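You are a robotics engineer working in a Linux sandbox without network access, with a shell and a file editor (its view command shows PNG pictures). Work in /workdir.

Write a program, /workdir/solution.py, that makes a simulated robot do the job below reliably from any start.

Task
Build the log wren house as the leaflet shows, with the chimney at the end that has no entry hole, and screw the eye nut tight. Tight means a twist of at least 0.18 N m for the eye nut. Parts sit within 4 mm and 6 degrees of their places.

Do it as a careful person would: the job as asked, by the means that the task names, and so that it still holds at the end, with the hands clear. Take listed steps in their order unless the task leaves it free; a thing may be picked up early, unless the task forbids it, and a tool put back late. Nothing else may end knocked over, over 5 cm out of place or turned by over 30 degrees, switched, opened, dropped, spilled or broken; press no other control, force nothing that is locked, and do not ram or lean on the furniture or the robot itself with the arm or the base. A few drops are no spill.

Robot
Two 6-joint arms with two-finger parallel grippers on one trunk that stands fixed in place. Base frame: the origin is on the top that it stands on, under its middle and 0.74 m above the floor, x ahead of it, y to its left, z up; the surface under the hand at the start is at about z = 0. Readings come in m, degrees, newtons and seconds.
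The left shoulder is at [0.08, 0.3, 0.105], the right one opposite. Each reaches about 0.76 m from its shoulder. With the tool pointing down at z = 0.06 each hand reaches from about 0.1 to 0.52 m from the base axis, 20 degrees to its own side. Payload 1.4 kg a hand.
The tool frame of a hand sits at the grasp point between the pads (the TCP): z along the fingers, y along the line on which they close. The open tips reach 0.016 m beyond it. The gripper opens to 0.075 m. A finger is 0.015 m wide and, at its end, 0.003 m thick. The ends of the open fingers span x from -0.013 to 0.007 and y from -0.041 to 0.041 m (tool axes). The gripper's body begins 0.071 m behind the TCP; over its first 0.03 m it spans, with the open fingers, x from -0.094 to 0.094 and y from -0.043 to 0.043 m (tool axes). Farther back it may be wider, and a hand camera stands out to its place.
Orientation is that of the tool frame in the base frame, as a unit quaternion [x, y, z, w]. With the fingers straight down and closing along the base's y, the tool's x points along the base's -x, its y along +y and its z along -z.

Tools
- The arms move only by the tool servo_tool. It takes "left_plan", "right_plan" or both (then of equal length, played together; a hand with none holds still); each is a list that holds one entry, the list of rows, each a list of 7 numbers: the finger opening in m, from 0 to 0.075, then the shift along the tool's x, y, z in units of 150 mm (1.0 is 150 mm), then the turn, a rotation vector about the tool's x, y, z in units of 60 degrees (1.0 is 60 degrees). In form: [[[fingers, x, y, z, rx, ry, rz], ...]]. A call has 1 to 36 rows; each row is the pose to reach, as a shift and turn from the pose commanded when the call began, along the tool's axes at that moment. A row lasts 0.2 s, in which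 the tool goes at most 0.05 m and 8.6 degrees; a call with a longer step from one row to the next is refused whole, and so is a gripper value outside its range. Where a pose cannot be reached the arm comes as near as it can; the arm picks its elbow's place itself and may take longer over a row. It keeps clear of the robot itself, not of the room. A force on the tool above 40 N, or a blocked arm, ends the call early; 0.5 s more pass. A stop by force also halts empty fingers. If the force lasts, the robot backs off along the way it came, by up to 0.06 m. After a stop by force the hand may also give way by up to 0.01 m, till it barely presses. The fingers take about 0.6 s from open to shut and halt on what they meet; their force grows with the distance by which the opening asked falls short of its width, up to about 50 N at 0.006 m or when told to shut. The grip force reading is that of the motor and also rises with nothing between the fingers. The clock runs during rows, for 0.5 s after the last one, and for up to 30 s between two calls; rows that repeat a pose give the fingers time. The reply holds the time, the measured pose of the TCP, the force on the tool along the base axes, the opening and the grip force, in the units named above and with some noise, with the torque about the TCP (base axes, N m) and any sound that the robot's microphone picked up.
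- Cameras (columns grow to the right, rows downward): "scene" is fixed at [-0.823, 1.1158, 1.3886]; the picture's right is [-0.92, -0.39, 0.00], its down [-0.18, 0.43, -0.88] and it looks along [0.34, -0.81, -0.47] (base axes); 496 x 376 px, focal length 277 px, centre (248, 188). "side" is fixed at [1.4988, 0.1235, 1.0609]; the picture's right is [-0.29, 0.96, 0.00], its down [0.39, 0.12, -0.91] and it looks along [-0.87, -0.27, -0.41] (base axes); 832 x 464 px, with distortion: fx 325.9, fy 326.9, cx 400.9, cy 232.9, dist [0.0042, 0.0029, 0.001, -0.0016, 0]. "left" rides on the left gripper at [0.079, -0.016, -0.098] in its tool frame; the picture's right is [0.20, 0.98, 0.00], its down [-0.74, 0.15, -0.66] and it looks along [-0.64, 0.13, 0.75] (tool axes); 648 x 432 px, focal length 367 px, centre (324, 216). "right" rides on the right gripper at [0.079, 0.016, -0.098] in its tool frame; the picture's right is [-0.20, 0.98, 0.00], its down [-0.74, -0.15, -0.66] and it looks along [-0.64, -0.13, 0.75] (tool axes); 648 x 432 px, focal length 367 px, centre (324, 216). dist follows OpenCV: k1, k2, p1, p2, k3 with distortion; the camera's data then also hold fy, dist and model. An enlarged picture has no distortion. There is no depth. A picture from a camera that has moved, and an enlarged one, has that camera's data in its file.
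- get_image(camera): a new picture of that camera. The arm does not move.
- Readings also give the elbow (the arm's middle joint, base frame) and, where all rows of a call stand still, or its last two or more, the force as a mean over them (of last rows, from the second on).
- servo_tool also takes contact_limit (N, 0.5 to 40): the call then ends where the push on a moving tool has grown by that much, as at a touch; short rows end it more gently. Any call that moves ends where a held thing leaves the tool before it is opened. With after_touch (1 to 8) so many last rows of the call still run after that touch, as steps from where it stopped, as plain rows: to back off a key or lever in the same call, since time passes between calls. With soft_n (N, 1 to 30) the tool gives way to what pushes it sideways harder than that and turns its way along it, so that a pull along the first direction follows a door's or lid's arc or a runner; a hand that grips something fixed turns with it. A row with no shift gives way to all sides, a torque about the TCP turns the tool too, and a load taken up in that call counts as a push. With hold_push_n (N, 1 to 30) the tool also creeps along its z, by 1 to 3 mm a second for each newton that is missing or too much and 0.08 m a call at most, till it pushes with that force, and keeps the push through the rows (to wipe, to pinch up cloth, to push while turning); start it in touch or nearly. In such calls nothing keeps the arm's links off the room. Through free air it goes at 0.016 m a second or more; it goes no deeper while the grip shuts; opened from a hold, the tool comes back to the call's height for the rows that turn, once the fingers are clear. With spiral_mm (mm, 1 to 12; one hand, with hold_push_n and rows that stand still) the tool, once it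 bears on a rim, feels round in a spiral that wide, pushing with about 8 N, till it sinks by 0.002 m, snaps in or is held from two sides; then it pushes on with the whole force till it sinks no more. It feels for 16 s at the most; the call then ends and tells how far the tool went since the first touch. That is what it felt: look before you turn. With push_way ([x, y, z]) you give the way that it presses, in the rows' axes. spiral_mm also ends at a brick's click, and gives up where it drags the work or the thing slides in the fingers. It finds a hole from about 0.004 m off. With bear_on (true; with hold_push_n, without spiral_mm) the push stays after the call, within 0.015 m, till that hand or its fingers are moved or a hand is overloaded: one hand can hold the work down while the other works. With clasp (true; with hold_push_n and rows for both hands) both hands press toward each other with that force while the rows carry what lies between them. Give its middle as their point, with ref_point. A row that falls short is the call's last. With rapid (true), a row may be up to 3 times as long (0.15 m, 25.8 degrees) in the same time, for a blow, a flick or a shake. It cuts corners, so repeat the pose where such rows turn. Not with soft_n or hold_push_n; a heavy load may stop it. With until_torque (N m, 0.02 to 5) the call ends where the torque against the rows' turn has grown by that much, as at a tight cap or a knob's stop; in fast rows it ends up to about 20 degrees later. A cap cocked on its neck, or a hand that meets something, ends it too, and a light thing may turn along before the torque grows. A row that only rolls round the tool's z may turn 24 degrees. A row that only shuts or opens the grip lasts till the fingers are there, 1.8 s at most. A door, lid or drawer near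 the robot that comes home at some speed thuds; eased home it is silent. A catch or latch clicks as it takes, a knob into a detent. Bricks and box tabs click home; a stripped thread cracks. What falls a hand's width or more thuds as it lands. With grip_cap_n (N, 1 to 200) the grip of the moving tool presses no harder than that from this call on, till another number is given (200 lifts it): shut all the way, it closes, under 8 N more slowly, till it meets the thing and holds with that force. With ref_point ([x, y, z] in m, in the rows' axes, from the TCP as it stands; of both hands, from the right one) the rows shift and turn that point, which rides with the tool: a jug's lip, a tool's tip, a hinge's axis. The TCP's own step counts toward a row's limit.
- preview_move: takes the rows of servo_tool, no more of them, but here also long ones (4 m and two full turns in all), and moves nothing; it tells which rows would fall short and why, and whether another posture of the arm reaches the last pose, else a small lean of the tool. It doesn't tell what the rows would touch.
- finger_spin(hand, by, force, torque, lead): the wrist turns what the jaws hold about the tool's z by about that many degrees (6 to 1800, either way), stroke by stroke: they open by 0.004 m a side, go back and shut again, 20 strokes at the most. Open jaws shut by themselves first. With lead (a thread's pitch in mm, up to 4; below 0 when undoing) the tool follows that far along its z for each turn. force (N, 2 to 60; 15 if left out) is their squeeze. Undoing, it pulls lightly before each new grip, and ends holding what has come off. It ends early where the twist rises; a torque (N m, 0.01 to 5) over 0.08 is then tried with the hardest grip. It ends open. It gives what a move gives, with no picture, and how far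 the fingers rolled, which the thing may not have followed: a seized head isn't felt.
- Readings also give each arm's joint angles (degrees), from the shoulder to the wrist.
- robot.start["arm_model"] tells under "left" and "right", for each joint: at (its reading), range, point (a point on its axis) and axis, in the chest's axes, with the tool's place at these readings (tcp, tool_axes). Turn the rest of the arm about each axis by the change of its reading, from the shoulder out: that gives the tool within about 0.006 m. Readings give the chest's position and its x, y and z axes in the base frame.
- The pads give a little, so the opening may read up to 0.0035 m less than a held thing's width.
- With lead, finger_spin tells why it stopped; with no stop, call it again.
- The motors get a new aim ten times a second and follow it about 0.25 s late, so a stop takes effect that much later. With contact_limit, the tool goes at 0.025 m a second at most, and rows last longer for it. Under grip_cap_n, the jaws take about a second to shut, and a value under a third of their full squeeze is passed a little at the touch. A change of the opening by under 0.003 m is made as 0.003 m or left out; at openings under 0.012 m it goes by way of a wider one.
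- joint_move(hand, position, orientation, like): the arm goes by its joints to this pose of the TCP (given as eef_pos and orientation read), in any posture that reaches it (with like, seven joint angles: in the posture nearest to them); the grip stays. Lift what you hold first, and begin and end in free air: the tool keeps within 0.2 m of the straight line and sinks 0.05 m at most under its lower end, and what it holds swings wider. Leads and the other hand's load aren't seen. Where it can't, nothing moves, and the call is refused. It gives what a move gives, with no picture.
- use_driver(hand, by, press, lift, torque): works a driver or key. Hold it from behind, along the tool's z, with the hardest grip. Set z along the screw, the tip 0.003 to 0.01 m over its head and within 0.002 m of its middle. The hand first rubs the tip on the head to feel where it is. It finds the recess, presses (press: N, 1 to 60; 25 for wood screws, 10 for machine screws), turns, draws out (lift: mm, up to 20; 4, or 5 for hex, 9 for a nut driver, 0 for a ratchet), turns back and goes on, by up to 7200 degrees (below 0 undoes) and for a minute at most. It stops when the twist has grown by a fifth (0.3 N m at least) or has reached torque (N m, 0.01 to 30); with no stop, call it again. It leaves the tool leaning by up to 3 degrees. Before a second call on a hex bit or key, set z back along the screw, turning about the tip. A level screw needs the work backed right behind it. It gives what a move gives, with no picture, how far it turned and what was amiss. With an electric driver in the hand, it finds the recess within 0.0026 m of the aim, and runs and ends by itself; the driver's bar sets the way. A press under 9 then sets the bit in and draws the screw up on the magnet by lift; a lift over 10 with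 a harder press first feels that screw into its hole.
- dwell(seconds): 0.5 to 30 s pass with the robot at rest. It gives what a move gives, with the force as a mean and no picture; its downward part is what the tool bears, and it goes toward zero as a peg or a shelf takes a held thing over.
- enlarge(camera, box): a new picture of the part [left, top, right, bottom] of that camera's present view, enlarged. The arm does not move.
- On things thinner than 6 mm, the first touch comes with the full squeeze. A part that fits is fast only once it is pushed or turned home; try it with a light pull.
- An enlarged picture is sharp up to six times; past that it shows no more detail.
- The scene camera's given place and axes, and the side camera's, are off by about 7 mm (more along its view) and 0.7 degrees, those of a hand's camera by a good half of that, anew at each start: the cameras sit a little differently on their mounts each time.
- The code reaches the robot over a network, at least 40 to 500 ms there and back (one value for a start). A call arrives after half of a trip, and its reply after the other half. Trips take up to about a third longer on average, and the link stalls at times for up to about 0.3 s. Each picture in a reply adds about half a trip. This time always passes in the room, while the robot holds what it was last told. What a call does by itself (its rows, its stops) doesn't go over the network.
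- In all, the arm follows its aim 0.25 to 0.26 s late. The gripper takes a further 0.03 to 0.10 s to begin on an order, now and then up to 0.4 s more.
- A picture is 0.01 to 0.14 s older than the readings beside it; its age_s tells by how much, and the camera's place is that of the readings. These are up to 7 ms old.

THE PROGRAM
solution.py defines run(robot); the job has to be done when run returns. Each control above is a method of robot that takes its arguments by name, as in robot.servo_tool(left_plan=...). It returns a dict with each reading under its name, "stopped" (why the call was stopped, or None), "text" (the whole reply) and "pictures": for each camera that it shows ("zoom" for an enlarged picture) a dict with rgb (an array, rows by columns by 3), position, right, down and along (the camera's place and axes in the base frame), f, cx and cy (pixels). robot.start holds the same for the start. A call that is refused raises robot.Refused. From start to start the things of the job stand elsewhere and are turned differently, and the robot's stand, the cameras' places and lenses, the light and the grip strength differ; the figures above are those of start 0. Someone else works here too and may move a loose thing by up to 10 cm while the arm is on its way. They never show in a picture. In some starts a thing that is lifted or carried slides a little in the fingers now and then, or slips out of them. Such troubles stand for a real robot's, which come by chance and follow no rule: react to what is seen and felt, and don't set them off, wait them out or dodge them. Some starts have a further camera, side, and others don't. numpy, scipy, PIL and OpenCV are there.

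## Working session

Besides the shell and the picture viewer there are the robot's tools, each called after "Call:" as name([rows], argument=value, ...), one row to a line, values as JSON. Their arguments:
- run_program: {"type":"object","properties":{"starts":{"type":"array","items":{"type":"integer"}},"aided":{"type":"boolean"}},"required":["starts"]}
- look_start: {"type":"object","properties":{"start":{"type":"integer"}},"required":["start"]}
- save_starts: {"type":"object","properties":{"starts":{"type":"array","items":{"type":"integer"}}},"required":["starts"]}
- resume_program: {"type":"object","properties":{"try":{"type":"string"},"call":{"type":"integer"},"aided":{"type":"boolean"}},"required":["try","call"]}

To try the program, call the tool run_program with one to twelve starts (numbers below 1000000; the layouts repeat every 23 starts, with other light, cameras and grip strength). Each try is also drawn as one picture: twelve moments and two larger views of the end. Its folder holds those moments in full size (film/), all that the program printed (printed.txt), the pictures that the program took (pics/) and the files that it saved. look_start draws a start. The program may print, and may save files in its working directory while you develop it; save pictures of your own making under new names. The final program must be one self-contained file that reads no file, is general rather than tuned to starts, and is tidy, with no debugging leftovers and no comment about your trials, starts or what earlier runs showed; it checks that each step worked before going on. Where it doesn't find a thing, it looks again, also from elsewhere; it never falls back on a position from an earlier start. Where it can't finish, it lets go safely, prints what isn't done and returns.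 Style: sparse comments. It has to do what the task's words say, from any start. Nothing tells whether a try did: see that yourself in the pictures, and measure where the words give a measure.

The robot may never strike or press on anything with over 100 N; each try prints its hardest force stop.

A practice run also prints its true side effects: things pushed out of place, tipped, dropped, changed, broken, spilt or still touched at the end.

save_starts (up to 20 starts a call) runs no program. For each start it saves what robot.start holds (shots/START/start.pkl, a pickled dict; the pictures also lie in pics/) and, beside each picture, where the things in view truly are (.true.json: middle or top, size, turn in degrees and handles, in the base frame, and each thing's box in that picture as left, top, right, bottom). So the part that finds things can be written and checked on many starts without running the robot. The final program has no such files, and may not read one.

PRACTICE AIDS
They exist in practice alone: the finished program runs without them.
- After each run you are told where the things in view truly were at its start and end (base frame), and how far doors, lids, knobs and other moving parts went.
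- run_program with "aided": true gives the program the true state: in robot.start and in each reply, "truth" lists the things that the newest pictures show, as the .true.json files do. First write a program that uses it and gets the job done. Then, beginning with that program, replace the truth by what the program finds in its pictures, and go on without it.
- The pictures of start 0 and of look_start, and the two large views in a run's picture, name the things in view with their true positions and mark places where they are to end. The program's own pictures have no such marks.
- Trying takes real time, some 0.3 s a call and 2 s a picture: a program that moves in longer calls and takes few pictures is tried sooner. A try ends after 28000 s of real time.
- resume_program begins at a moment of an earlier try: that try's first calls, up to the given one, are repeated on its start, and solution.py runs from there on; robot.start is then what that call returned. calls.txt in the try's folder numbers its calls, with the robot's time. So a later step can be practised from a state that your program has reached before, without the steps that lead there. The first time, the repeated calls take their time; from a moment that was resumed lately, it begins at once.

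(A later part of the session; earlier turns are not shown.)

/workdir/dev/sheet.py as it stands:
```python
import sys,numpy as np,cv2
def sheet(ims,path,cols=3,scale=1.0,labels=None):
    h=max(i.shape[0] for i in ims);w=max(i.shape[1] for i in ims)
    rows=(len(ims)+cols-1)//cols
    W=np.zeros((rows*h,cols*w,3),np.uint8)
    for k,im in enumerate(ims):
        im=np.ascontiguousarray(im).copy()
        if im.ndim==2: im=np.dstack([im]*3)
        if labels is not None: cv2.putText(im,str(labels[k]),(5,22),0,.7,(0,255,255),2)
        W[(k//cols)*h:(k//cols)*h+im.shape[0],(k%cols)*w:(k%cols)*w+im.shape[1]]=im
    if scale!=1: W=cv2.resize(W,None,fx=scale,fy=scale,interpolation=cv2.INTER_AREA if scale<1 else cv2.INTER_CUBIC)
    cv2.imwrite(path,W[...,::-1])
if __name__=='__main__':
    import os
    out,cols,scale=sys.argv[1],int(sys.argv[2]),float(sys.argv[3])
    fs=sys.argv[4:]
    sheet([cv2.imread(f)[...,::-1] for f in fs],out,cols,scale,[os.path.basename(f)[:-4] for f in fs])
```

```bash
cd /workdir; cat src/c_vision.py
```

```text
# ---------------------------------------------------------------- poses as unknowns

class Var:
    """Unknown numbers with a Gaussian prior."""

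    def __init__(self, sigma, mean=None):
        self.info = np.diag(np.array(sigma, float) ** -2)
        self.mean = np.zeros(len(sigma)) if mean is None else np.array(mean, float)
        self.x, self.covariance = self.mean.copy(), np.linalg.inv(self.info)

    def commit(self):
        self.mean, self.info = self.x.copy(), np.linalg.inv(self.covariance)


def nudge(x):
    return frame(rot(x[3:]), x[:3])


class ArmModel:
    """How the true hand and its camera differ from the readings: joint zeros, sag, foot and mount."""
    UNITS = np.r_[[DEG] * 12, [MM] * 3, [DEG] * 3, [MM] * 3, [DEG] * 3]
    USUAL = np.r_[0, 0.5, 0, 1, 0, 0, 0, 0.9, 0.7, 2.9, 3.7, 0, 7, 0, -1, 0, -1, 0, np.zeros(6)]
    SPREAD = np.r_[0.8, 0.7, 0.5, 2, 1.7, 3.5, 0.01, 0.4, 0.4, 0.8, 0.8, 0.01, 12, 8, 2, 0.3, 0.5, 0.01,
                   4, 4, 4, 0.3, 0.3, 0.3]

    def __init__(self, side):
        self.side, self.foot = side, shift(0.06, 0.3 * side, 0)
        right, along = unit([0.2030 * side, 0.9792, 0]), unit([-0.6430, 0.1333 * side, 0.7542])
        self.camera = frame(np.c_[right, np.cross(along, right), along], (0.0786, -0.0163 * side, -0.098))
        self.var = Var(self.SPREAD * self.UNITS, self.USUAL * self.UNITS)
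        # With the fingers down, the grasp point is read to within a few millimetres.
        for x, y in ((0.25, 0.1), (0.42, 0.1), (0.25, 0.4), (0.42, 0.4)):
            T = frame(DOWN, (x, y * side, 0.06))
            J = Stance(self, inverse(side, T), 0).state()[1][self.var]
            J = (J[:3] + np.cross(J[3:].T, T[:3, 3]).T) / (np.array([[4], [7], [2.5]]) * MM)
            self.var.info += J.T @ J

    def bend(self, q):
        """Each joint's lever under the hand's weight, and its error."""
        T, points, axes = forward(self.side, q)
        lever = -cross(axes, put(T, (-0.03, 0, -0.09))[..., None, :] - points)[..., 2]
        return lever, np.array([0, 0, 0, 0.1, 0.09, 0]) * DEG * np.tanh(lever / 0.013)

    def stand(self):
        return self.foot @ nudge(self.var.x[12:18]) @ inv(self.foot)

    def error(self, q):
        lever, play = self.bend(q)
        return self.var.x[:6] + self.var.x[6:12] * lever + play

    def chain(self, q, error=None):
        B = self.stand()
        T, points, axes = forward(self.side, q + (self.error(q) if error is None else error))
        return B @ T, put(B, points), axes @ B[:3, :3].T

    def joints(self, T):
        """Readings at which the true tool stands at T."""
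        q = inverse(self.side, inv(self.stand()) @ T)
        return q - self.error(q - self.var.x[:6])

    def eye(self):
        return self.camera @ nudge(self.var.x[18:])


class Stance:
    """One arm at rest at given readings."""

    def __init__(self, model, q, opening, slack=0.1):
        self.model, self.q, self.opening = model, q, opening
        self.slack = Var(np.array([1, 0.7, 0.7, 1, 1, 1]) * slack * DEG)
        self.lever, self.play = model.bend(q)

    def chain(self):
        x = self.model.var.x
        return self.model.chain(self.q, x[:6] + x[6:12] * self.lever + self.play + self.slack.x)

    def state(self):
        T, points, axes = self.chain()
        J = np.r_[cross(points, axes).T, axes.T]
        return T, {self.model.var: np.c_[J, J * self.lever, twists(self.model.foot), np.zeros((6, 6))], self.slack: J}

    def camera(self):
        T, links = self.state()
        T = T @ self.model.eye()
        links[self.model.var][:, 18:] = twists(T)
        return T, links


class Body:
    """A part; its pose is given in the base frame, or in the tool frame of the arm that holds it."""

    def __init__(self, kind, pose, holder=None):
        self.kind, self.shape, self.holder = kind, SHAPES[kind], holder
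        self.set(pose)

    def set(self, pose, shift_mm=0.01, turn_deg=0.01):
        self.origin = pose.copy()
        self.var = Var(np.r_[np.ones(3) * shift_mm * MM, np.ones(3) * turn_deg * DEG])

    def loosen(self, shift_mm, turn_deg):
        self.set(self.pose, shift_mm, turn_deg)

    @property
    def pose(self):
        return self.origin @ nudge(self.var.x)

    def state(self, stances):
        T, links = (np.eye(4), {}) if self.holder is None else stances[self.holder].state()
        T = T @ self.pose
        return T, {**links, self.var: twists(T)}


class Finger(Body):
    def __init__(self, holder, sign):
        super().__init__("finger1" if sign > 0 else "finger2", np.eye(4), holder)
        self.sign = sign

    def state(self, stances):
        T, links = stances[self.holder].state()
        return T @ shift(0, self.sign * stances[self.holder].opening / 2, 0), links


# ---------------------------------------------------------------- fitting edges

class View:
    """A hand camera's picture, with the stances of both arms."""

    def __init__(self, picture, side, stances):
        picture = picture or dict(rgb=None, f=366.9, cx=324, cy=216)
        self.rgb, self.side, self.stances = picture["rgb"], side, stances
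        self.f, self.centre = picture["f"], np.array([picture["cx"], picture["cy"]]) - 0.5
        self.size = np.array((648, 432) if self.rgb is None else self.rgb.shape[1::-1])

    def camera(self):
        return self.stances[self.side].camera()

    def project(self, C, points):
        local = (points - C[:3, 3]) @ C[:3, :3]
        depth = np.where(local[..., 2:] > 0.01, local[..., 2:], np.nan)
        return np.nan_to_num(local[..., :2] / depth * self.f + self.centre, nan=-1e4), local

    def within(self, uv, margin=2):
        return ((uv > margin) & (uv < self.size - 1 - margin)).all(-1)

    def sample(self, uv):
        return cv2.remap(self.rgb, uv.astype(np.float32), None, cv2.INTER_LINEAR, borderMode=cv2.BORDER_REPLICATE)


def pierces(planes, points, eye, grow):
    """Which of the sight lines from the points to the eye pass through a convex piece."""
    a = points @ planes[:, :3].T + planes[:, 3] - grow
    b = planes[:, :3] @ eye + planes[:, 3] - grow
    t = a / np.where(np.abs(a - b) < 1e-12, 1e-12, a - b)
    enter = np.where(a > 0, np.where(b > 0, 2.0, t), 0.0).max(1)
    leave = np.where((a <= 0) & (b > 0), t, 1.0).min(1)
    return enter < leave


class Blockers:
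    """What may hide an edge in a view: the bodies, both hands and the other arm."""

    def __init__(self, view, bodies):
        self.eye = view.camera()[0][:3, 3]
        solids = [(b.shape, b.state(view.stances)[0], -0.15 * MM) for b in bodies]
        self.centres, self.radii = np.zeros((0, 3)), np.zeros(0)
        for side, stance in view.stances.items():
            T, points, axes = stance.chain()
            solids.append((SHAPES["palm"], T, 0.0))
            if not any(isinstance(b, Finger) for b in bodies):
                solids += [(f.shape, f.state(view.stances)[0], 1.2 * MM) for f in (Finger(side, 1), Finger(side, -1))]
            if side != view.side:
                self.centres, self.radii = arm_balls(side, T, points, axes)
        self.solids = [(shape, inv(T), grow) for shape, T, grow in solids]

    def hide(self, points):
        ray = points - self.eye
        to_ball = self.centres - self.eye
        t = np.clip(ray @ to_ball.T / (ray * ray).sum(1, keepdims=True), 0, 1)
        out = (norm(t[..., None] * ray[:, None] - to_ball) < self.radii + 3 * MM).any(1)
        for shape, Ti, grow in self.solids:
            p, e = put(Ti, points), put(Ti, self.eye)
            near = np.flatnonzero(pierces(shape.bounds, p, e, max(grow, 0)) & ~out)
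            for planes in shape.planes:
                if len(near):
                    hit = pierces(planes, p[near], e, grow)
                    out[near[hit]] = True
                    near = near[~hit]
        return out


class Edges:
    """The visible edge points of one body in one view, and the picture's edges near them."""

    def __init__(self, view, body, blockers, reach, limit=400):
        self.view, self.body = view, body
        shape, T, C = body.shape, body.state(view.stances)[0], view.camera()[0]
        sight = unit(put(inv(T), C[:3, 3]) - shape.points)
        f1, f2 = (sight * shape.n1).sum(1), (sight * shape.n2).sum(1)
        rim = f1 * f2 < 0
        i = np.flatnonzero(rim | (shape.crease & (np.minimum(f1, f2) > 0.12)))
        world = put(T, shape.points[i])
        uv, local = view.project(C, world)
        ok = view.within(uv, 4)
        if ok.any():
            ok[ok] = ~blockers.hide(world[ok])
        i, uv, local = i[ok], uv[ok], local[ok]
        d = shape.along[i] @ (C[:3, :3].T @ T[:3, :3]).T
        tangent = d[:, :2] - local[:, :2] * d[:, 2:] / local[:, 2:]
        pixels = norm(tangent) * shape.length[i] * view.f / local[:, 2]
        share = np.minimum(pixels / max(4.0, pixels.sum() / limit), 1) * (norm(tangent) > 0.15)
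        ok = np.diff(np.floor(np.r_[0, np.cumsum(share)] + 1e-6)) > 0
        self.index, self.uv, self.tangent = i[ok], uv[ok], unit(tangent[ok])
        self.points, self.rim, self.count = shape.points[self.index], rim[self.index], int(ok.sum())
        self.normal = self.tangent[:, ::-1] * (1, -1)
        if self.count:
            self.scale = view.f / np.median(local[ok, 2])
            self.reach = int(np.clip(reach * self.scale, 3, 60))
            self.search()

    def search(self):
        steps = np.arange(-self.reach - 4, self.reach + 5)
        grid = self.uv[:, None] + steps[None, :, None] * self.normal[:, None]
        rgb = np.mean([self.view.sample(grid + k * self.tangent[:, None]) for k in (-2, -1, 0, 1, 2)], axis=0)
        colour = np.log(rgb + 12) @ np.array([[0.3, 2.5, 0], [0.55, -2.5, 1.2], [0.15, 0, -1.2]])
        slope = (colour[:, 2:] - colour[:, :-2]) / 2
        size = norm(slope)
        sharp = norm(slope[:, 3:-3] - 0.35 * (slope[:, 6:] + slope[:, :-6]))
        left, mid, right = size[:, 2:-4], size[:, 3:-3], size[:, 4:-2]
        peak = (mid >= left) & (mid > right) & self.view.within(grid[:, 4:-4], 1)
        strength = np.where(peak, np.minimum(sharp, mid), 0)
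        best = np.argsort(-strength, axis=1)[:, :5]
        place = steps[4:-4] + 0.5 * (left - right) / np.minimum(left - 2 * mid + right, -1e-9)
        self.found = np.take_along_axis(place, best, 1)
        strength = np.take_along_axis(strength, best, 1)
        self.weight = strength ** 2 / (strength ** 2 + 0.03 ** 2)
        self.weight *= np.sqrt(strength / np.maximum(strength[:, :1], 1e-6))

    def linear(self, T, C):
        """Each point's present offset along its normal (pixels) and its gradient by the body's twist."""
        world = put(T, self.points)
        uv, local = self.view.project(C, world)
        g = np.c_[self.normal, -(self.normal * local[:, :2]).sum(1) / local[:, 2]] * self.view.f / local[:, 2:]
        g = g @ C[:3, :3].T
        return ((uv - self.uv) * self.normal).sum(1), np.c_[g, cross(world, g)]

    def match(self, offset, sigma):
        miss = self.found - offset[:, None]
        w = self.weight * np.exp(-0.5 * (miss / sigma) ** 2)
        total = w.sum(1)
        return (w * miss).sum(1) / np.maximum(total, 1e-9), total / (total + 0.15)

    def agreement(self, sigma=1.2):
        offset = self.linear(self.body.state(self.view.stances)[0], self.view.camera()[0])[0]
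        return (self.weight * np.exp(-0.5 * ((self.found - offset[:, None]) / sigma) ** 2)).max(1)


def linearise(edges, columns, size):
    cameras, out = {}, []
    for e in edges:
        if e.view not in cameras:
            cameras[e.view] = e.view.camera()
        C, moves_camera = cameras[e.view]
        T, moves_body = e.body.state(e.view.stances)
        A = np.zeros((6, size))
        for links, sign in ((moves_body, 1), (moves_camera, -1)):
            for var, J in links.items():
                if var in columns:
                    A[:, columns[var]] += sign * J
        out.append((e, *e.linear(T, C), A))
    return out


def fit(views, bodies, free, others=(), reaches=(3.0, 1.2)):
    """Moves the free unknowns until the bodies' edges lie on those of the pictures."""
    ends = np.cumsum([len(v.x) for v in free])
    columns = {v: slice(end - len(v.x), end) for v, end in zip(free, ends)}
    prior, mean = block_diag(*[v.info for v in free]), np.concatenate([v.mean for v in free])
    edges = []
    for reach in reaches:
        edges = []
        for view in views:
            blockers = Blockers(view, [*bodies, *others])
            edges += [e for e in (Edges(view, b, blockers, reach * MM) for b in bodies) if e.count > 3]
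        for part in (0.5, 0.4, 0.3, 0.22, 0.15, 0.1, 0.07, 0.0):
            x = np.concatenate([v.x for v in free])
            H, g = prior.copy(), prior @ (mean - x)
            for e, offset, J, A in linearise(edges, columns, ends[-1]):
                sigma = max(0.8, 0.2 * MM * e.scale, part * e.reach)
                miss, w = e.match(offset, sigma)
                w = w / (2 * max(1.0, 0.5 * sigma)) ** 2
                used = np.flatnonzero(A.any(0))
                A = A[:, used]
                H[np.ix_(used, used)] += A.T @ ((J.T * w) @ J) @ A
                g[used] += A.T @ (J.T @ (w * miss))
            step = np.linalg.solve(H, g)
            for v in free:
                v.x = v.x + step[columns[v]]
    covariance = np.linalg.inv(H)
    for v in free:
        v.covariance = covariance[columns[v], columns[v]]
    return edges
```

```bash
cd /workdir; cat src/e_motion.py src/f_look.py
```

```text
# ---------------------------------------------------------------- moving

OPEN = 0.075
ROOM = 18 * MM


class Setback(Exception):
    """A step went otherwise than planned."""


class Arm:
    def __init__(self, side, reply):
        self.side, self.name, self.model = side, "left" if side > 0 else "right", ArmModel(side)
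        self.held, self.width, self.synced = None, OPEN, False
        self.slack, self.way, self.droop = np.zeros((3, 6))
        self.dead = np.array([0, 0.11, 0.07, 0.36, 0.48, 0.44]) * DEG
        self.read(reply)
        self.aim = self.goal = self.at = self.q

    def read(self, reply):
        """Joins the rounded joint and tool readings into finer joint angles."""
        angles, position, quat, self.opening, self.torque = (np.array(reply[f"{self.name}_{key}"]) for key in (
            "joint angles", "eef_pos", "orientation", "grip_width", "ft_torque"))
        q = (np.delete(angles, 2) - (0, 0, 0, 0, 90, 0)) * DEG * (-self.side, 1, 1, 1, self.side, -self.side)
        T, points, axes = forward(self.side, q)
        A = np.r_[np.eye(6) / (0.03 * DEG), cross(axes, T[:3, 3] - points).T / (0.05 * MM), axes.T / (0.035 * DEG)]
        b = np.r_[np.zeros(6), (position - T[:3, 3]) / (0.05 * MM),
                  rotvec(Rotation.from_quat(quat).as_matrix() @ T[:3, :3].T) / (0.035 * DEG)]
        self.q = q + np.linalg.lstsq(A, b, rcond=None)[0]

    def chain(self, q=None):
        q = self.q if q is None else q
        return self.model.chain(q, self.model.error(q) + self.slack)

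    def pose(self, q=None):
        return self.chain(q)[0]

    def joints(self, T):
        return self.model.joints(T) - self.slack

    def balls(self, q, opening, load=None):
        """Centres and radii of the balls that cover the load, the hand and the arm."""
        T, points, axes = self.chain(q)
        hand = hand_balls(opening)
        if load is not None:
            hand = np.r_[np.insert(load, 3, 0, axis=1), hand]
        centres, radii = arm_balls(self.side, T, points, axes)
        return np.concatenate([put(T, hand[:, :3]), centres], -2), np.r_[hand[:, 3], radii + 3 * MM]

    def load(self):
        return None if self.held is None else put(self.held.pose, self.held.shape.balls)

    def aims(self, goals):
        """Commands that lead the joints by their friction."""
        out = []
        for self.goal in goals:
            moved = np.abs(self.goal - self.at) > 0.1 * DEG
            self.way = np.where(moved, np.sign(self.goal - self.at), self.way)
            self.at = np.where(moved, self.goal, self.at)
            out.append(self.goal + self.dead * self.way + self.droop)
        return np.array(out)

    def learn(self, gain=0.3):
        """In free air, what is left of a move tells of the load, and of where the wrist has stuck."""
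        wrist = np.arange(6) > 2
        miss = np.clip(self.goal - self.q, -0.6 * DEG, 0.6 * DEG)
        self.droop = 0.85 * self.droop + gain * miss * np.where(wrist, np.abs(self.way), 1)
        self.at, self.way = np.where(wrist, self.q, self.at), np.where(wrist, 0, self.way)


def apart(centres, radii, others, sizes):
    """Least gap between each set of balls and another set."""
    squares = (centres ** 2).sum(-1)[..., None] + (others ** 2).sum(-1) - 2 * centres @ others.T
    return (np.sqrt(np.maximum(squares, 0)) - sizes).min(-1) - radii


def paced(side, path, step, swing=7 * DEG):
    """Rows along a fine joint path, starting and ending gently."""
    T = forward(side, path)[0]
    cosine = (np.einsum("nij,nij->n", T[1:, :3, :3], T[:-1, :3, :3]) - 1) / 2
    cost = np.maximum(norm(np.diff(T[:, :3, 3], axis=0)) / step, np.arccos(np.clip(cosine, -1, 1)) / swing)
    s = np.r_[0, np.cumsum(cost + 1e-9)]
    for n in itertools.count(1):
        speed = np.minimum(np.minimum(np.arange(n), np.arange(n)[::-1]) * 0.35 + 0.4, 1)
        if speed.sum() >= s[-1]:
            at = np.cumsum(speed) / speed.sum() * s[-1]
            return np.column_stack([np.interp(at, s, column) for column in path.T])


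def between(a, b):
    return np.linspace(a, b, int(np.abs((b - a) * (3, 3, 3, 2, 1.5, 1)).max() / (4.5 * DEG)) + 3)


class Rig:
    """Both arms, and what is known to stand round them."""

    def __init__(self, robot):
        self.robot, self.bodies, self.fixtures = robot, [], [Body("stand", np.eye(4))]
        self.arms = {side: Arm(side, robot.start) for side in (1, -1)}
        self.random = np.random.default_rng(0)

    def call(self, name, **arguments):
        reply = getattr(self.robot, name)(**arguments)
        note("call", name, arguments, reply)
        if "left_eef_pos" in reply:
            for arm in self.arms.values():
                arm.read(reply)
        return reply

    def standing(self):
        return [b for b in self.bodies if b.holder is None]

    def room(self, arm, Q, opening, load=None, skip=(), alone=False):
        """Least clearance of an arm and its load at each of the joint readings Q."""
        centres, radii = arm.balls(Q, opening, load)
        d = centres[..., 2] - radii
        low, high = centres.min((0, 1)) - 0.1, centres.max((0, 1)) + 0.1
        for body in self.standing() + self.fixtures:
            pose = body.pose
            middle = put(pose, body.shape.middle)
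            if body not in skip and norm(middle - np.clip(middle, low, high)) < body.shape.radius:
                d = np.minimum(d, body.shape.distance(put(inv(pose), centres), radii + 2 * ROOM) - radii)
        column = np.array([(0.06, 0.3 * arm.side, z) for z in (0.04, 0.1)])
        d[:, :-3] = np.minimum(d[:, :-3], apart(centres[:, :-3], radii[:-3], column, 0.06))
        d = d.min(1)
        if not alone:
            other = self.arms[-arm.side]
            others, sizes = other.balls(other.q, other.opening, other.load())
            some = (np.arange(len(sizes)) % 3 == 0) | (sizes > 0.012)
            others, sizes = others[some], sizes[some] + 3 * MM
            near = (apart(centres[:, ::4].reshape(1, -1, 3), 0, others, sizes).reshape(len(d), -1).min(1) < 0.13)
            if near.any():
                d[near] = np.minimum(d[near], apart(centres[near], radii, others, sizes).min(1))
        return d

    def play(self, arm, goals, width=None, hold=0, **options):
        """Runs rows of joint goals; an early stop is a setback."""
        aims = arm.aims([*goals, *[goals[-1]] * hold])
        arm.width = arm.width if width is None else width
        while len(aims):
            steps = inv(forward(arm.side, arm.aim)[0]) @ forward(arm.side, aims[:36])[0]
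            turns = Rotation.from_matrix(steps[:, :3, :3]).as_rotvec()
            count = np.argmax(np.r_[norm(turns) > 168 * DEG, True])
            rows = np.c_[np.full(len(steps), arm.width), steps[:, :3, 3] / 0.15, turns / (60 * DEG)][:count]
            reply = self.call("servo_tool", **{arm.name + "_plan": [rows.tolist()]}, **options)
            if reply["stopped"]:
                arm.aim = arm.goal = arm.at = arm.q
                arm.way, arm.synced = np.zeros(6), False
                raise Setback(reply["stopped"])
            arm.aim, aims = aims[count - 1], aims[count:]

    def grip(self, arm, width, **options):
        self.play(arm, [arm.goal], width, **options)

    def sync(self, arm):
        """Makes the commanded pose known again; the hand must be in free air."""
        T, q = forward(arm.side, arm.aim)[0], arm.aim / DEG
        like = np.insert(q * (-arm.side, 1, 1, 1, arm.side, -arm.side) + (0, 0, 0, 0, 90, 0), 2, 0)
        try:
            self.call("joint_move", hand=arm.name, position=T[:3, 3].tolist(), like=like.tolist(),
                      orientation=Rotation.from_matrix(T[:3, :3]).as_quat().tolist())
            arm.synced = True
        except self.robot.Refused:
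            pass

    def track(self, arm, poses, step):
        """Rows that carry the tool straight from pose to pose."""
        rows, here = [], arm.pose(arm.goal)
        for T in poses:
            path = arm.joints(np.array([blend(here, T, t) for t in np.linspace(0, 1, 9)]))
            if leeway(arm.side, path).min() < -2 * DEG:
                raise Setback("a straight move is out of reach")
            rows += list(paced(arm.side, path, step))
            here = T
        return rows

    def line(self, arm, *poses, step=20 * MM, **options):
        self.play(arm, self.track(arm, poses, step), **options)

    def route(self, arm, goal, opening):
        """Corners of a short clear way in joint space, or None."""
        start, load, weight = arm.goal, arm.load(), np.array([3, 3, 3, 1.5, 1.5, 0.7])
        ends = np.array([start, goal])
        tips, tight = arm.pose(ends)[:, :3, 3], self.room(arm, ends, opening, load)

        def clear(Q):
            away = norm(arm.pose(Q)[:, None, :3, 3] - tips)
            need = np.minimum((tight - 0.25 * np.abs(tight) - MM + 0.15 * away).min(1), ROOM)
            return self.room(arm, Q, opening, load) >= need

        def passes(a, b):
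            Q = between(a, b)
            return clear(Q[2::5]).all() and clear(Q).all()

        if passes(start, goal):
            return [start, goal]
        low, high = joint_limits(arm.side)
        trees = [[start]], [[goal]]
        for spread in (6, 10, 15, 22, 30, 40, 55):
            vias = start + self.random.random((90, 1)) * (goal - start)
            vias += self.random.normal(size=vias.shape) * spread * DEG * (0.7, 0.8, 1, 1.2, 1, 1)
            vias = np.clip(vias, np.maximum(low, (-9, -9, 24 * DEG, -9, -9, -9)) + 3 * DEG, high - 3 * DEG)
            vias = vias[clear(vias)]
            for via in vias[np.argsort(norm((vias - start) * weight) + norm((vias - goal) * weight))[:14]]:
                joined = []
                for tree in trees:
                    nearest = sorted(tree, key=lambda way: (len(way) > 1, norm((way[-1] - via) * weight)))[:3]
                    way = next((way for way in nearest if passes(way[-1], via)), None)
                    if way is not None:
                        tree.append(way + [via])
                        joined.append(way)
                if len(joined) == 2:
                    return joined[0] + [via] + joined[1][::-1]
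        return None

    def travel(self, arm, goal, width=None):
        """Goes through free air to these joint readings."""
        width = arm.width if width is None else width
        corners = self.route(arm, goal, arm.opening if arm.held else max(width, arm.opening))
        if corners is None:
            raise Setback("no clear way")
        if not arm.synced:
            self.sync(arm)
        arm.slack = np.zeros(6)
        rows = [q for a, b in zip(corners, corners[1:]) for q in paced(arm.side, between(a, b), 40 * MM)]
        self.play(arm, rows, width, hold=2)
        arm.learn(0.1)
# ---------------------------------------------------------------- looking

class Eyes(Rig):
    def stances(self):
        stances = {side: Stance(arm.model, arm.q, arm.opening) for side, arm in self.arms.items()}
        for side, arm in self.arms.items():
            stances[side].slack.x = arm.slack
        return stances

    def shoot(self, arm, stances, points=None):
        """A picture by a hand's camera, enlarged round the points if any are given."""
        if points is not None:
            whole = View(None, arm.side, stances)
            uv = np.clip(whole.project(whole.camera()[0], points)[0], 0, whole.size)
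            half = np.clip((np.ptp(uv, axis=0) / whole.size).max() * 0.58 + 0.02, 0.1, 0.5) * whole.size
            middle = np.clip((uv.max(0) + uv.min(0)) / 2, half, whole.size - half)
            if half[0] < 0.42 * whole.size[0]:
                corners = np.r_[middle - half, middle + half].round().astype(int).tolist()
                return View(self.call("enlarge", camera=arm.name, box=corners)["pictures"]["zoom"], arm.side, stances)
        return View(self.call("get_image", camera=arm.name)["pictures"][arm.name], arm.side, stances)

    def visible(self, arm, q, points, skip):
        stances = self.stances()
        stances[arm.side] = Stance(arm.model, q, OPEN)
        view = View(None, arm.side, stances)
        seen = view.within(view.project(view.camera()[0], points)[0], 8)
        return (seen & ~Blockers(view, [b for b in self.bodies if b not in skip]).hide(points)).mean()

    def face(self, arm, points, reach, rise, skip=(), keep=False):
        """Brings an empty hand's camera to where it sees the points, from the given distances and elevations."""
        middle, count = points.mean(0), 2500
        az, roll = self.random.uniform(0, 2 * math.pi, (2, count))
        el, d = self.random.uniform(*rise, count) * DEG, self.random.uniform(*reach, count)
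        R = about(2, az) @ about(1, math.pi / 2 + el) @ about(2, roll)
        Q = arm.model.joints(frame(R @ about(0, -11 * DEG), middle - d[:, None] * R[..., 2]) @ inv(arm.model.eye()))
        cost = 0.1 * norm((Q - arm.q) * (2, 2, 2, 1, 1, 0.5)) + 0.2 * d / reach[1]
        order = [i for i in np.argsort(cost + 9 * (leeway(arm.side, Q) < 4 * DEG))[:150] if leeway(arm.side, Q[i]) > 0]
        order = np.array(order, int)[self.room(arm, Q[order], OPEN) > 1.5 * ROOM][:24] if order else []
        choices = [(self.visible(arm, Q[i], points, skip) - cost[i], Q[i]) for i in order]
        if keep and norm(put(arm.pose(), arm.model.eye()[:3, 3]) - middle) < 1.15 * reach[1]:
            choices.append((self.visible(arm, arm.q, points, skip) - 0.1, None))
        for _, q in sorted(choices, key=lambda c: -c[0])[:4]:
            try:
                if q is not None:
                    self.travel(arm, q, OPEN)
                return True
            except Setback:
                continue
        return False

    def measure(self, views, loose, marks=(), reaches=(3.0, 1.2)):
        """Fits the loose bodies to the views; with landmarks, the arms' own errors as well."""
        shown, stances = [*loose, *marks], views[0].stances
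        arms = [self.arms[side] for side in {v.side for v in views}] if marks else []
        free = [b.var for b in shown] + [v for arm in arms for v in (arm.model.var, stances[arm.side].slack)]
        edges = fit(views, shown, free, [b for b in self.bodies if b not in shown], reaches)
        scores = {}
        for body in shown:
            scores[body] = np.concatenate([e.agreement() for e in edges if e.body is body] + [np.zeros(12)]).mean()
        note("measure", self, views, loose, marks, scores)
        for arm in arms:
            arm.slack = stances[arm.side].slack.x
            arm.model.var.commit()
        return scores
```

```bash
cd /workdir; cat src/g_task.py dev/lib.py dev/mech.py
```

```text
# ---------------------------------------------------------------- handling parts

class Hold:
    """How a kind of part is pinched (mm, degrees), and how deep it sits in its place."""

    def __init__(self, width, points, leans, engage, rise, turns=(0, 180), best=0, rolls=(0,)):
        self.width, self.engage, self.rise = width * MM, engage * MM, rise * MM
        rows = []
        for point, yaw, lean, roll in itertools.product(points, turns, leans, rolls):
            G = flat(0, 0, yaw * DEG) @ frame(DOWN @ about(1, lean * DEG)) @ shift(-MM, 0, -7 * MM)
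            at = shift(np.array(point) * MM)
            cost = abs(lean) / 30 + abs(point[0] * -math.cos(yaw * DEG) - best) / 30 + abs(roll) / 5
            rows.append((at @ G, at @ turn(EX * roll * DEG) @ G, cost, self.width + SPARE + abs(roll) * 0.7 * MM))
        self.grasps, self.reaches, self.costs, self.openings = map(np.array, zip(*rows))


SPARE = 16 * MM
GABLE_HOLD = Hold(20.5, [(0, 0, 50), (16, 0, 44), (-16, 0, 44)], range(-42, 43, 7), 5.5, 34, rolls=(0, 8, -8, 16, -16, 24, -24))
HOLDS = dict(
    log=Hold(20.7, [(x, 0, 0) for x in (0, 12, -12, 26, -26)], range(-30, 31, 10), 5.4, 28, best=12),
    plain=GABLE_HOLD, entry=GABLE_HOLD,
    roof=Hold(13.5, [(x, 0, 16) for x in (0, 18, -18)], range(-30, 31, 10), 11, 26),
    ridge=Hold(41.2, [(x, 0, 12) for x in (0, 15, -15)], range(-42, 43, 7), 22, 36),
    chimney=Hold(24.3, [(0, 0, 22)], range(-42, 43, 7), 12, 26, turns=(0, 90, 180, 270)))
COURSE = 11 * MM


class Hands(Eyes):
    def park(self, arm):
        self.travel(arm, arm.model.joints(frame(DOWN, (0.27, 0.36 * arm.side, 0.14))))

    def go(self, arm, T, width=None):
        """Travels to a pose; the other arm makes way if it has to."""
        goal = arm.model.joints(T)
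        opening = arm.opening if arm.held else OPEN
        crowded = self.room(arm, goal[None], opening, arm.load()) < self.room(arm, goal[None], opening, arm.load(), alone=True)
        if crowded and self.room(arm, goal[None], opening, arm.load()) < 1.5 * ROOM:
            self.park(self.arms[-arm.side])
        try:
            self.travel(arm, goal, width)
        except Setback as trouble:
            if str(trouble) != "no clear way":
                raise
            self.park(self.arms[-arm.side])
            self.travel(arm, goal, width)

    def rate(self, arm, body, tools, rise, opening):
        """Cost of having the tool at these poses and risen from them; infinite where the arm or the room forbids."""
        Q = arm.model.joints(tools), arm.model.joints(shift(*rise) @ tools)
        free = np.minimum(leeway(arm.side, Q[0]), leeway(arm.side, Q[1]))
        cost, i = np.full(len(free), np.inf), np.flatnonzero(free > 1.5 * DEG)
        if len(i):
            room = np.minimum(*[self.room(arm, q[i], opening, skip=[body], alone=True) for q in Q])
            cost[i] = np.where(room > 0.5 * MM, 1.5 * np.exp(-free[i] / (5 * DEG)) + 3 * np.exp(-room / (2.5 * MM)), np.inf)
            cost[i] += 0.3 * np.abs(Q[0][i, 5]) / 2 + 2 * np.maximum(0, 50 * DEG - Q[0][i, 2])
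        return cost

    def plan(self, body, aims):
        """The best arm, grasp and target among all that work at both ends."""
        hold, plans = HOLDS[body.kind], []
        for arm in self.arms.values():
            pick = hold.costs.copy()
            for opening in np.unique(hold.openings):
                i = hold.openings == opening
                pick[i] += self.rate(arm, body, body.pose @ hold.reaches[i], 45 * MM * EZ, opening)
            i = np.argsort(pick)[:min(150, np.isfinite(pick).sum())]
            for aim in aims if len(i) else ():
                target = aim()
                cost = pick[i] + self.rate(arm, body, target @ hold.grasps[i], hold.rise * target[:3, 2], hold.width + SPARE)
                if cost.min() < np.inf:
                    plans.append((cost.min(), arm, i[cost.argmin()], aim))
        return min(plans, key=lambda p: p[0], default=None)

    def pick(self, arm, body, k):
        hold, up = HOLDS[body.kind], shift(0, 0, 45 * MM)
        G = hold.reaches[k]
        self.go(arm, up @ body.pose @ G, OPEN)
        body.loosen([4, 4, 0.3], [0.3, 0.3, 3])
        score = self.measure([self.shoot(arm, self.stances())], [body], reaches=(6, 2.5, 1.2))[body]
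        if score < 0.3:
            raise Setback("not where it was")
        self.grip(arm, hold.openings[k])
        self.line(arm, shift(0, 0, 8 * MM) @ body.pose @ G, step=15 * MM, hold=1)
        arm.learn()
        self.line(arm, body.pose @ G, step=4 * MM, hold=1)
        pose = inv(arm.pose()) @ body.pose @ G @ inv(hold.grasps[k])
        self.grip(arm, 0.0, hold=1)
        note("log", "grip", body.kind, arm.opening * 1e3, (pose - inv(hold.grasps[k]))[:3, 3] * 1e3)
        if abs(arm.opening + MM - hold.width) > 4 * MM:
            raise Setback("the grip missed")
        body.holder, arm.held = arm.side, body
        body.set(pose)
        self.line(arm, up @ arm.pose(arm.goal), step=15 * MM, hold=1)
        arm.learn(0.1)
        body.loosen([3, 0.5, 3], [1, 4, 1])
        self.measure([self.shoot(arm, self.stances())], [body], reaches=(6, 2.5, 1.2))

    def marks(self):
        """The house so far, each part free to have shifted within its play."""
        for body in self.built:
            body.loosen([0.5, 0.5, 0.15], [0.6 if body.kind in ("plain", "entry") else 0.15, 0.15, 0.3])
        return [self.base, *self.built]

    def inspect(self, arm, body):
        """Measures a part against the house, by both cameras."""
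        other, stances = self.arms[-arm.side], self.stances()
        points = put(body.state(stances)[0], body.shape.balls)
        views = [self.shoot(arm, stances), self.shoot(other, stances, np.r_[points, points - 25 * MM * EZ])]
        return self.measure(views, [body], self.marks())[body]

    def insert(self, arm, target):
        """Lowers the held part into its place, trying round about until it sinks in."""
        body = arm.held
        engage = HOLDS[body.kind].engage

        def tool(lift, offset):
            return target @ shift(*offset, lift) @ inv(body.pose)

        def error():
            return (inv(target) @ arm.pose() @ body.pose)[:3, 3]

        ring = circle(0.9 * MM, 6)[:-1]
        for offset in [(0, 0), (0, 0), (0, 0), *ring, *(1.9 * ring[:, ::-1])]:
            self.line(arm, tool(engage + 5 * MM, offset), tool(engage + 2.5 * MM, offset), step=8 * MM, hold=1)
            arm.learn()
            note("log", "  hover", error() * 1e3, (arm.q - arm.goal) / DEG)
            self.line(arm, tool(engage - 8 * MM, offset), step=3 * MM, hold=1)
            note("log", "  peck", np.array(offset) * 1e3, error() * 1e3, rotvec(inv(target) @ arm.pose() @ body.pose) / DEG, (arm.q - arm.goal) / DEG)
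            if error()[2] < engage - 3.6 * MM:
                if engage > 6 * MM:
                    self.line(arm, tool(-3 * MM, offset), step=4 * MM, hold=1)
                    note("log", "  down", error() * 1e3)
                return
        raise Setback("it would not go in")

    def release(self, arm, rise):
        body, pose = arm.held, arm.pose()
        body.holder = arm.held = None
        body.set(pose @ body.pose)
        self.line(arm, pose, width=HOLDS[body.kind].width + SPARE, hold=3)
        self.line(arm, shift(*rise) @ pose, step=12 * MM, hold=2)
        arm.learn(0.1)

    def place(self, arm, aim):
        body, target = arm.held, aim()
        rise = HOLDS[body.kind].rise * target[:3, 2]
        self.go(arm, shift(*rise) @ target @ inv(body.pose))
        points = put(arm.pose() @ body.pose, body.shape.balls)
        self.face(self.arms[-arm.side], points, (0.22, 0.32), (12, 40), skip=[body], keep=True)
        body.loosen([3, 1.5, 2], [2, 3, 1.5])
        self.inspect(arm, body)
        target = aim()
        self.insert(arm, target)
        self.release(arm, rise)
        body.set(target, 2, 2)
        self.inspect(arm, body)
        E = inv(target) @ body.pose
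        note("log", "PLACED", body.kind, E[:3, 3] * 1e3, rotvec(E) / DEG, body.pose[:3, 3] * 1e3)

    def wall(self, course, sign, flip):
        """Place of a log or gable: by the plan, drawn toward the notches of the logs below."""
        spot = (sign * 0.055, 0, math.pi / 2 + flip) if course % 2 else (0, sign * 0.055, flip)
        T = self.base.pose @ flat(*spot, DIM["sill_z"] * MM + min(course, 6) * COURSE)
        if course == 1:
            return T
        notches = np.array([put(inv(T) @ b.pose, (s * 0.055, 0, 0)) for s in (1, -1)
                            for b in self.built[2 * course - 4:2 * course - 2]])
        a, b = (notches[norm(notches[:, :2] - (s * 0.055, 0)).argmin()] for s in (1, -1))
        return T @ flat(*(0.7 * (a + b)[:2] / 2), 0.7 * (a - b)[1] / 0.11)

    def slope(self, sign, flip):
        """Place of a roof board, on the gables' pegs."""
        pitch = math.atan2(DIM["apex"] - DIM["eave"], DIM["gable_l"])
        feet = [put(turn(EY * s * pitch), EX * s * DIM["peg_s"] * MM) + EZ * DIM["apex"] * MM for s in (1, -1)]
        gables = sorted(self.built[12:14], key=lambda b: b.pose[0, 3])
        near, far = (max(put(b.pose, feet), key=lambda p: sign * p[1]) for b in gables)
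        heading = math.atan2((far - near)[1], (far - near)[0])
        return flat(*((near + far) / 2)[:2], heading, (near + far)[2] / 2) @ turn(-EX * sign * pitch) @ flat(0, 0, flip)

    def crest(self):
        height = np.mean([b.pose[2, 3] for b in self.built[12:14]]) + (DIM["apex"] + 6.8 - DIM["ridge_v"]) * MM
        return self.base.pose @ shift(0, 0, height)

    def flue(self, quarter):
        return self.built[16].pose @ flat(DIM["stub_x"] * MM, 0, quarter * math.pi / 2, DIM["ridge_h"] * MM)

    def vacancies(self):
        """What the leaflet asks for next: kinds of part, each with a function that gives its place."""
        n, flips = len(self.built), (0, math.pi)
        if n < 14:
            wanted = [("log" if n < 12 else "plain" if s > 0 else "entry", partial(self.wall, n // 2 + 1, s, f))
                      for s in (1, -1) for f in flips]
        elif n < 16:
            wanted = [("roof", partial(self.slope, s, f)) for s in (1, -1) for f in flips]
        else:
            wanted = [("ridge", self.crest)] if n == 16 else [("chimney", partial(self.flue, k)) for k in range(4)]
        return [(kind, aim) for kind, aim in wanted if all(gap(aim(), b.pose)[0] > 9 * MM for b in self.built[-1:])]
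import os
os.environ['OMP_NUM_THREADS']=os.environ['OPENBLAS_NUM_THREADS']='1'
import glob,pickle,sys,time,copy,traceback
STATE=dict(calls=0,fits=0,log=None,clock=0,save=False)
def fmt(a):
    return ' '.join(f'{x:.2f}' if isinstance(x,(float,np.floating)) or (isinstance(x,np.ndarray) and x.ndim==0) else str(x) for x in a)
def say(*a):
    t=f"[{STATE['calls']} {STATE['clock']:.0f}s] "+fmt(a)
    if STATE['log']:print(t,file=STATE['log'],flush=True)
    else:print(t)
def note(what,*a):
    if what=='call':
        STATE['calls']+=1;STATE['clock']=a[2].get('clock',STATE['clock']);STATE['reply']=a[2] if 'clock' in a[2] else STATE.get('reply')
        if a[2].get('stopped'):say('STOPPED',a[0],a[2]['stopped'])
        for l in a[2].get('text','').split('\n'):
            if l and not l.startswith(('clock','left_','right_','chest','head pan','left joints','right joints')) and 'clock' in a[2]:say('  TEXT',l[:200])
    elif what=='log':say(*a)
    elif what=='measure':
        rig,views,loose,marks,scores=a;STATE['fits']+=1;k=STATE['calls']
        say(' fit',*[f"{b.kind} {scores[b]:.2f} d={b.var.x[:3]*1e3} {b.var.x[3:]/DEG}" for b in loose[:3]],*([f'marks {np.mean([scores[b] for b in marks]):.2f}']+[f'{views[0].stances[v.side].slack.x/DEG}' for v in views[:2]] if marks else []))
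        if STATE['save']:
            W=[]
            for v in views:
                w=copy.copy(v);w.rgb=cv2.imencode('.jpg',v.rgb,[cv2.IMWRITE_JPEG_QUALITY,96])[1];W.append(w)
            dump((W,loose,marks,rig.bodies),f'fit{k}.pkl')
for _f in sorted(glob.glob('/workdir/src/*.py')):
    exec(compile(open(_f).read(),_f,'exec'))
sys.path.insert(0,'/workdir/dev')
from sheet import sheet
np.set_printoptions(precision=2,suppress=True,linewidth=200)
class P(pickle.Pickler):
    def persistent_id(s,o):
        if isinstance(o,Shape):return next(k for k,v in SHAPES.items() if v is o)
        if o is STATE.get('robot',s):return 'robot'
class U(pickle.Unpickler):
    def persistent_load(s,k):return STATE.get('robot') if k=='robot' else SHAPES[k]
def dump(o,f):
    with open(f,'wb') as h:P(h).dump(o)
def undump(f):return U(open(f,'rb')).load()
def loadfit(run,k):
    W,loose,marks,bodies=undump(glob.glob(f'/workdir/runs/{run}*')[0]+f'/fit{k}.pkl')
    for w in W:w.rgb=cv2.imdecode(w.rgb,1)
    return W,loose,marks,bodies
def begin(robot):STATE.update(robot=robot,log=open('log.txt','w'),save=True)
def checkpoint(job):dump((job,STATE['calls']),f"ck{STATE['calls']}.pkl");say('CHECKPOINT cpu',time.process_time())
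def restore(run,k):
    job,STATE['calls']=undump(glob.glob(f'/workdir/runs/{run}*')[0]+f'/ck{k}.pkl');return job
def draw(view,bodies,others=(),up=1,edges=None):
    im=cv2.resize(view.rgb,None,fx=up,fy=up,interpolation=cv2.INTER_CUBIC) if up!=1 else view.rgb.copy()
    bl=Blockers(view,[*bodies,*others])
    for b in bodies:
        e=Edges(view,b,bl,1.2*MM,limit=2000)
        if not e.count: continue
        a=e.agreement()
        for p,k in zip((e.uv+.5)*up-.5,a):
            cv2.circle(im,tuple(np.round(p*16).astype(int).tolist()),12,(0,255,0) if k>.3 else (0,120,255),-1,cv2.LINE_AA,4)
    return im
def readq(side,r):
    a=np.delete(r[('left','right')[side<0]+'_joint angles'],2)*DEG
    return np.array([-side*a[0],a[1],a[2],a[3],side*(a[4]-math.pi/2),-side*a[5]])
def known1(job):
    for s,x in pickle.load(open('/workdir/dev/cal1f.pkl','rb')).items():job.arms[s].model.var.x=x
    job.bodies=[Body(k,p) for k,p in pickle.load(open('/workdir/dev/scene1.pkl','rb'))[0]]
    job.fixtures.append(Body('leaflet',flat(.6028,.055,-3.7*DEG)))
from lib import *
def setup(robot):
    job=Hands(robot);known1(job);job.built=[];job.base=next(b for b in job.bodies if b.kind=='base');return job
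def build(job,n):
    while len(job.built)<n:
        W=job.vacancies();P=[]
        L=[b for b in job.bodies if b.kind in [k for k,_ in W] and b not in job.built]
        L.sort(key=lambda b:(b.pose[1,3]<0,norm(b.pose[:2,3]-job.base.pose[:2,3])))
        for b in L:
            p=job.plan(b,[a for k,a in W if k==b.kind])
            if p:break
        else:say('no plan for',[b.kind for b in L]);return
        c,arm,k,aim=p;G=HOLDS[b.kind].reaches[k];say('PLAN',b.kind,b.pose[:3,3],c,arm.name,inv(G)[:3,3]*1e3,'lean',math.acos(-G[2,2])/DEG,'roll',math.asin(G[2,1])/DEG,aim()[:3,3]*1e3)
        job.robot.shut=HOLDS[b.kind].width-.002
        job.pick(arm,b,k);job.place(arm,aim);job.built.append(b)
        if STATE['save']:checkpoint(job)
if __name__=='__main__':
    from fake import Fake
    job=setup(Fake())
    job.measure=lambda v,l,m=(),reaches=0:{b:1 for b in l}
    build(job,18);say(time.process_time())
```

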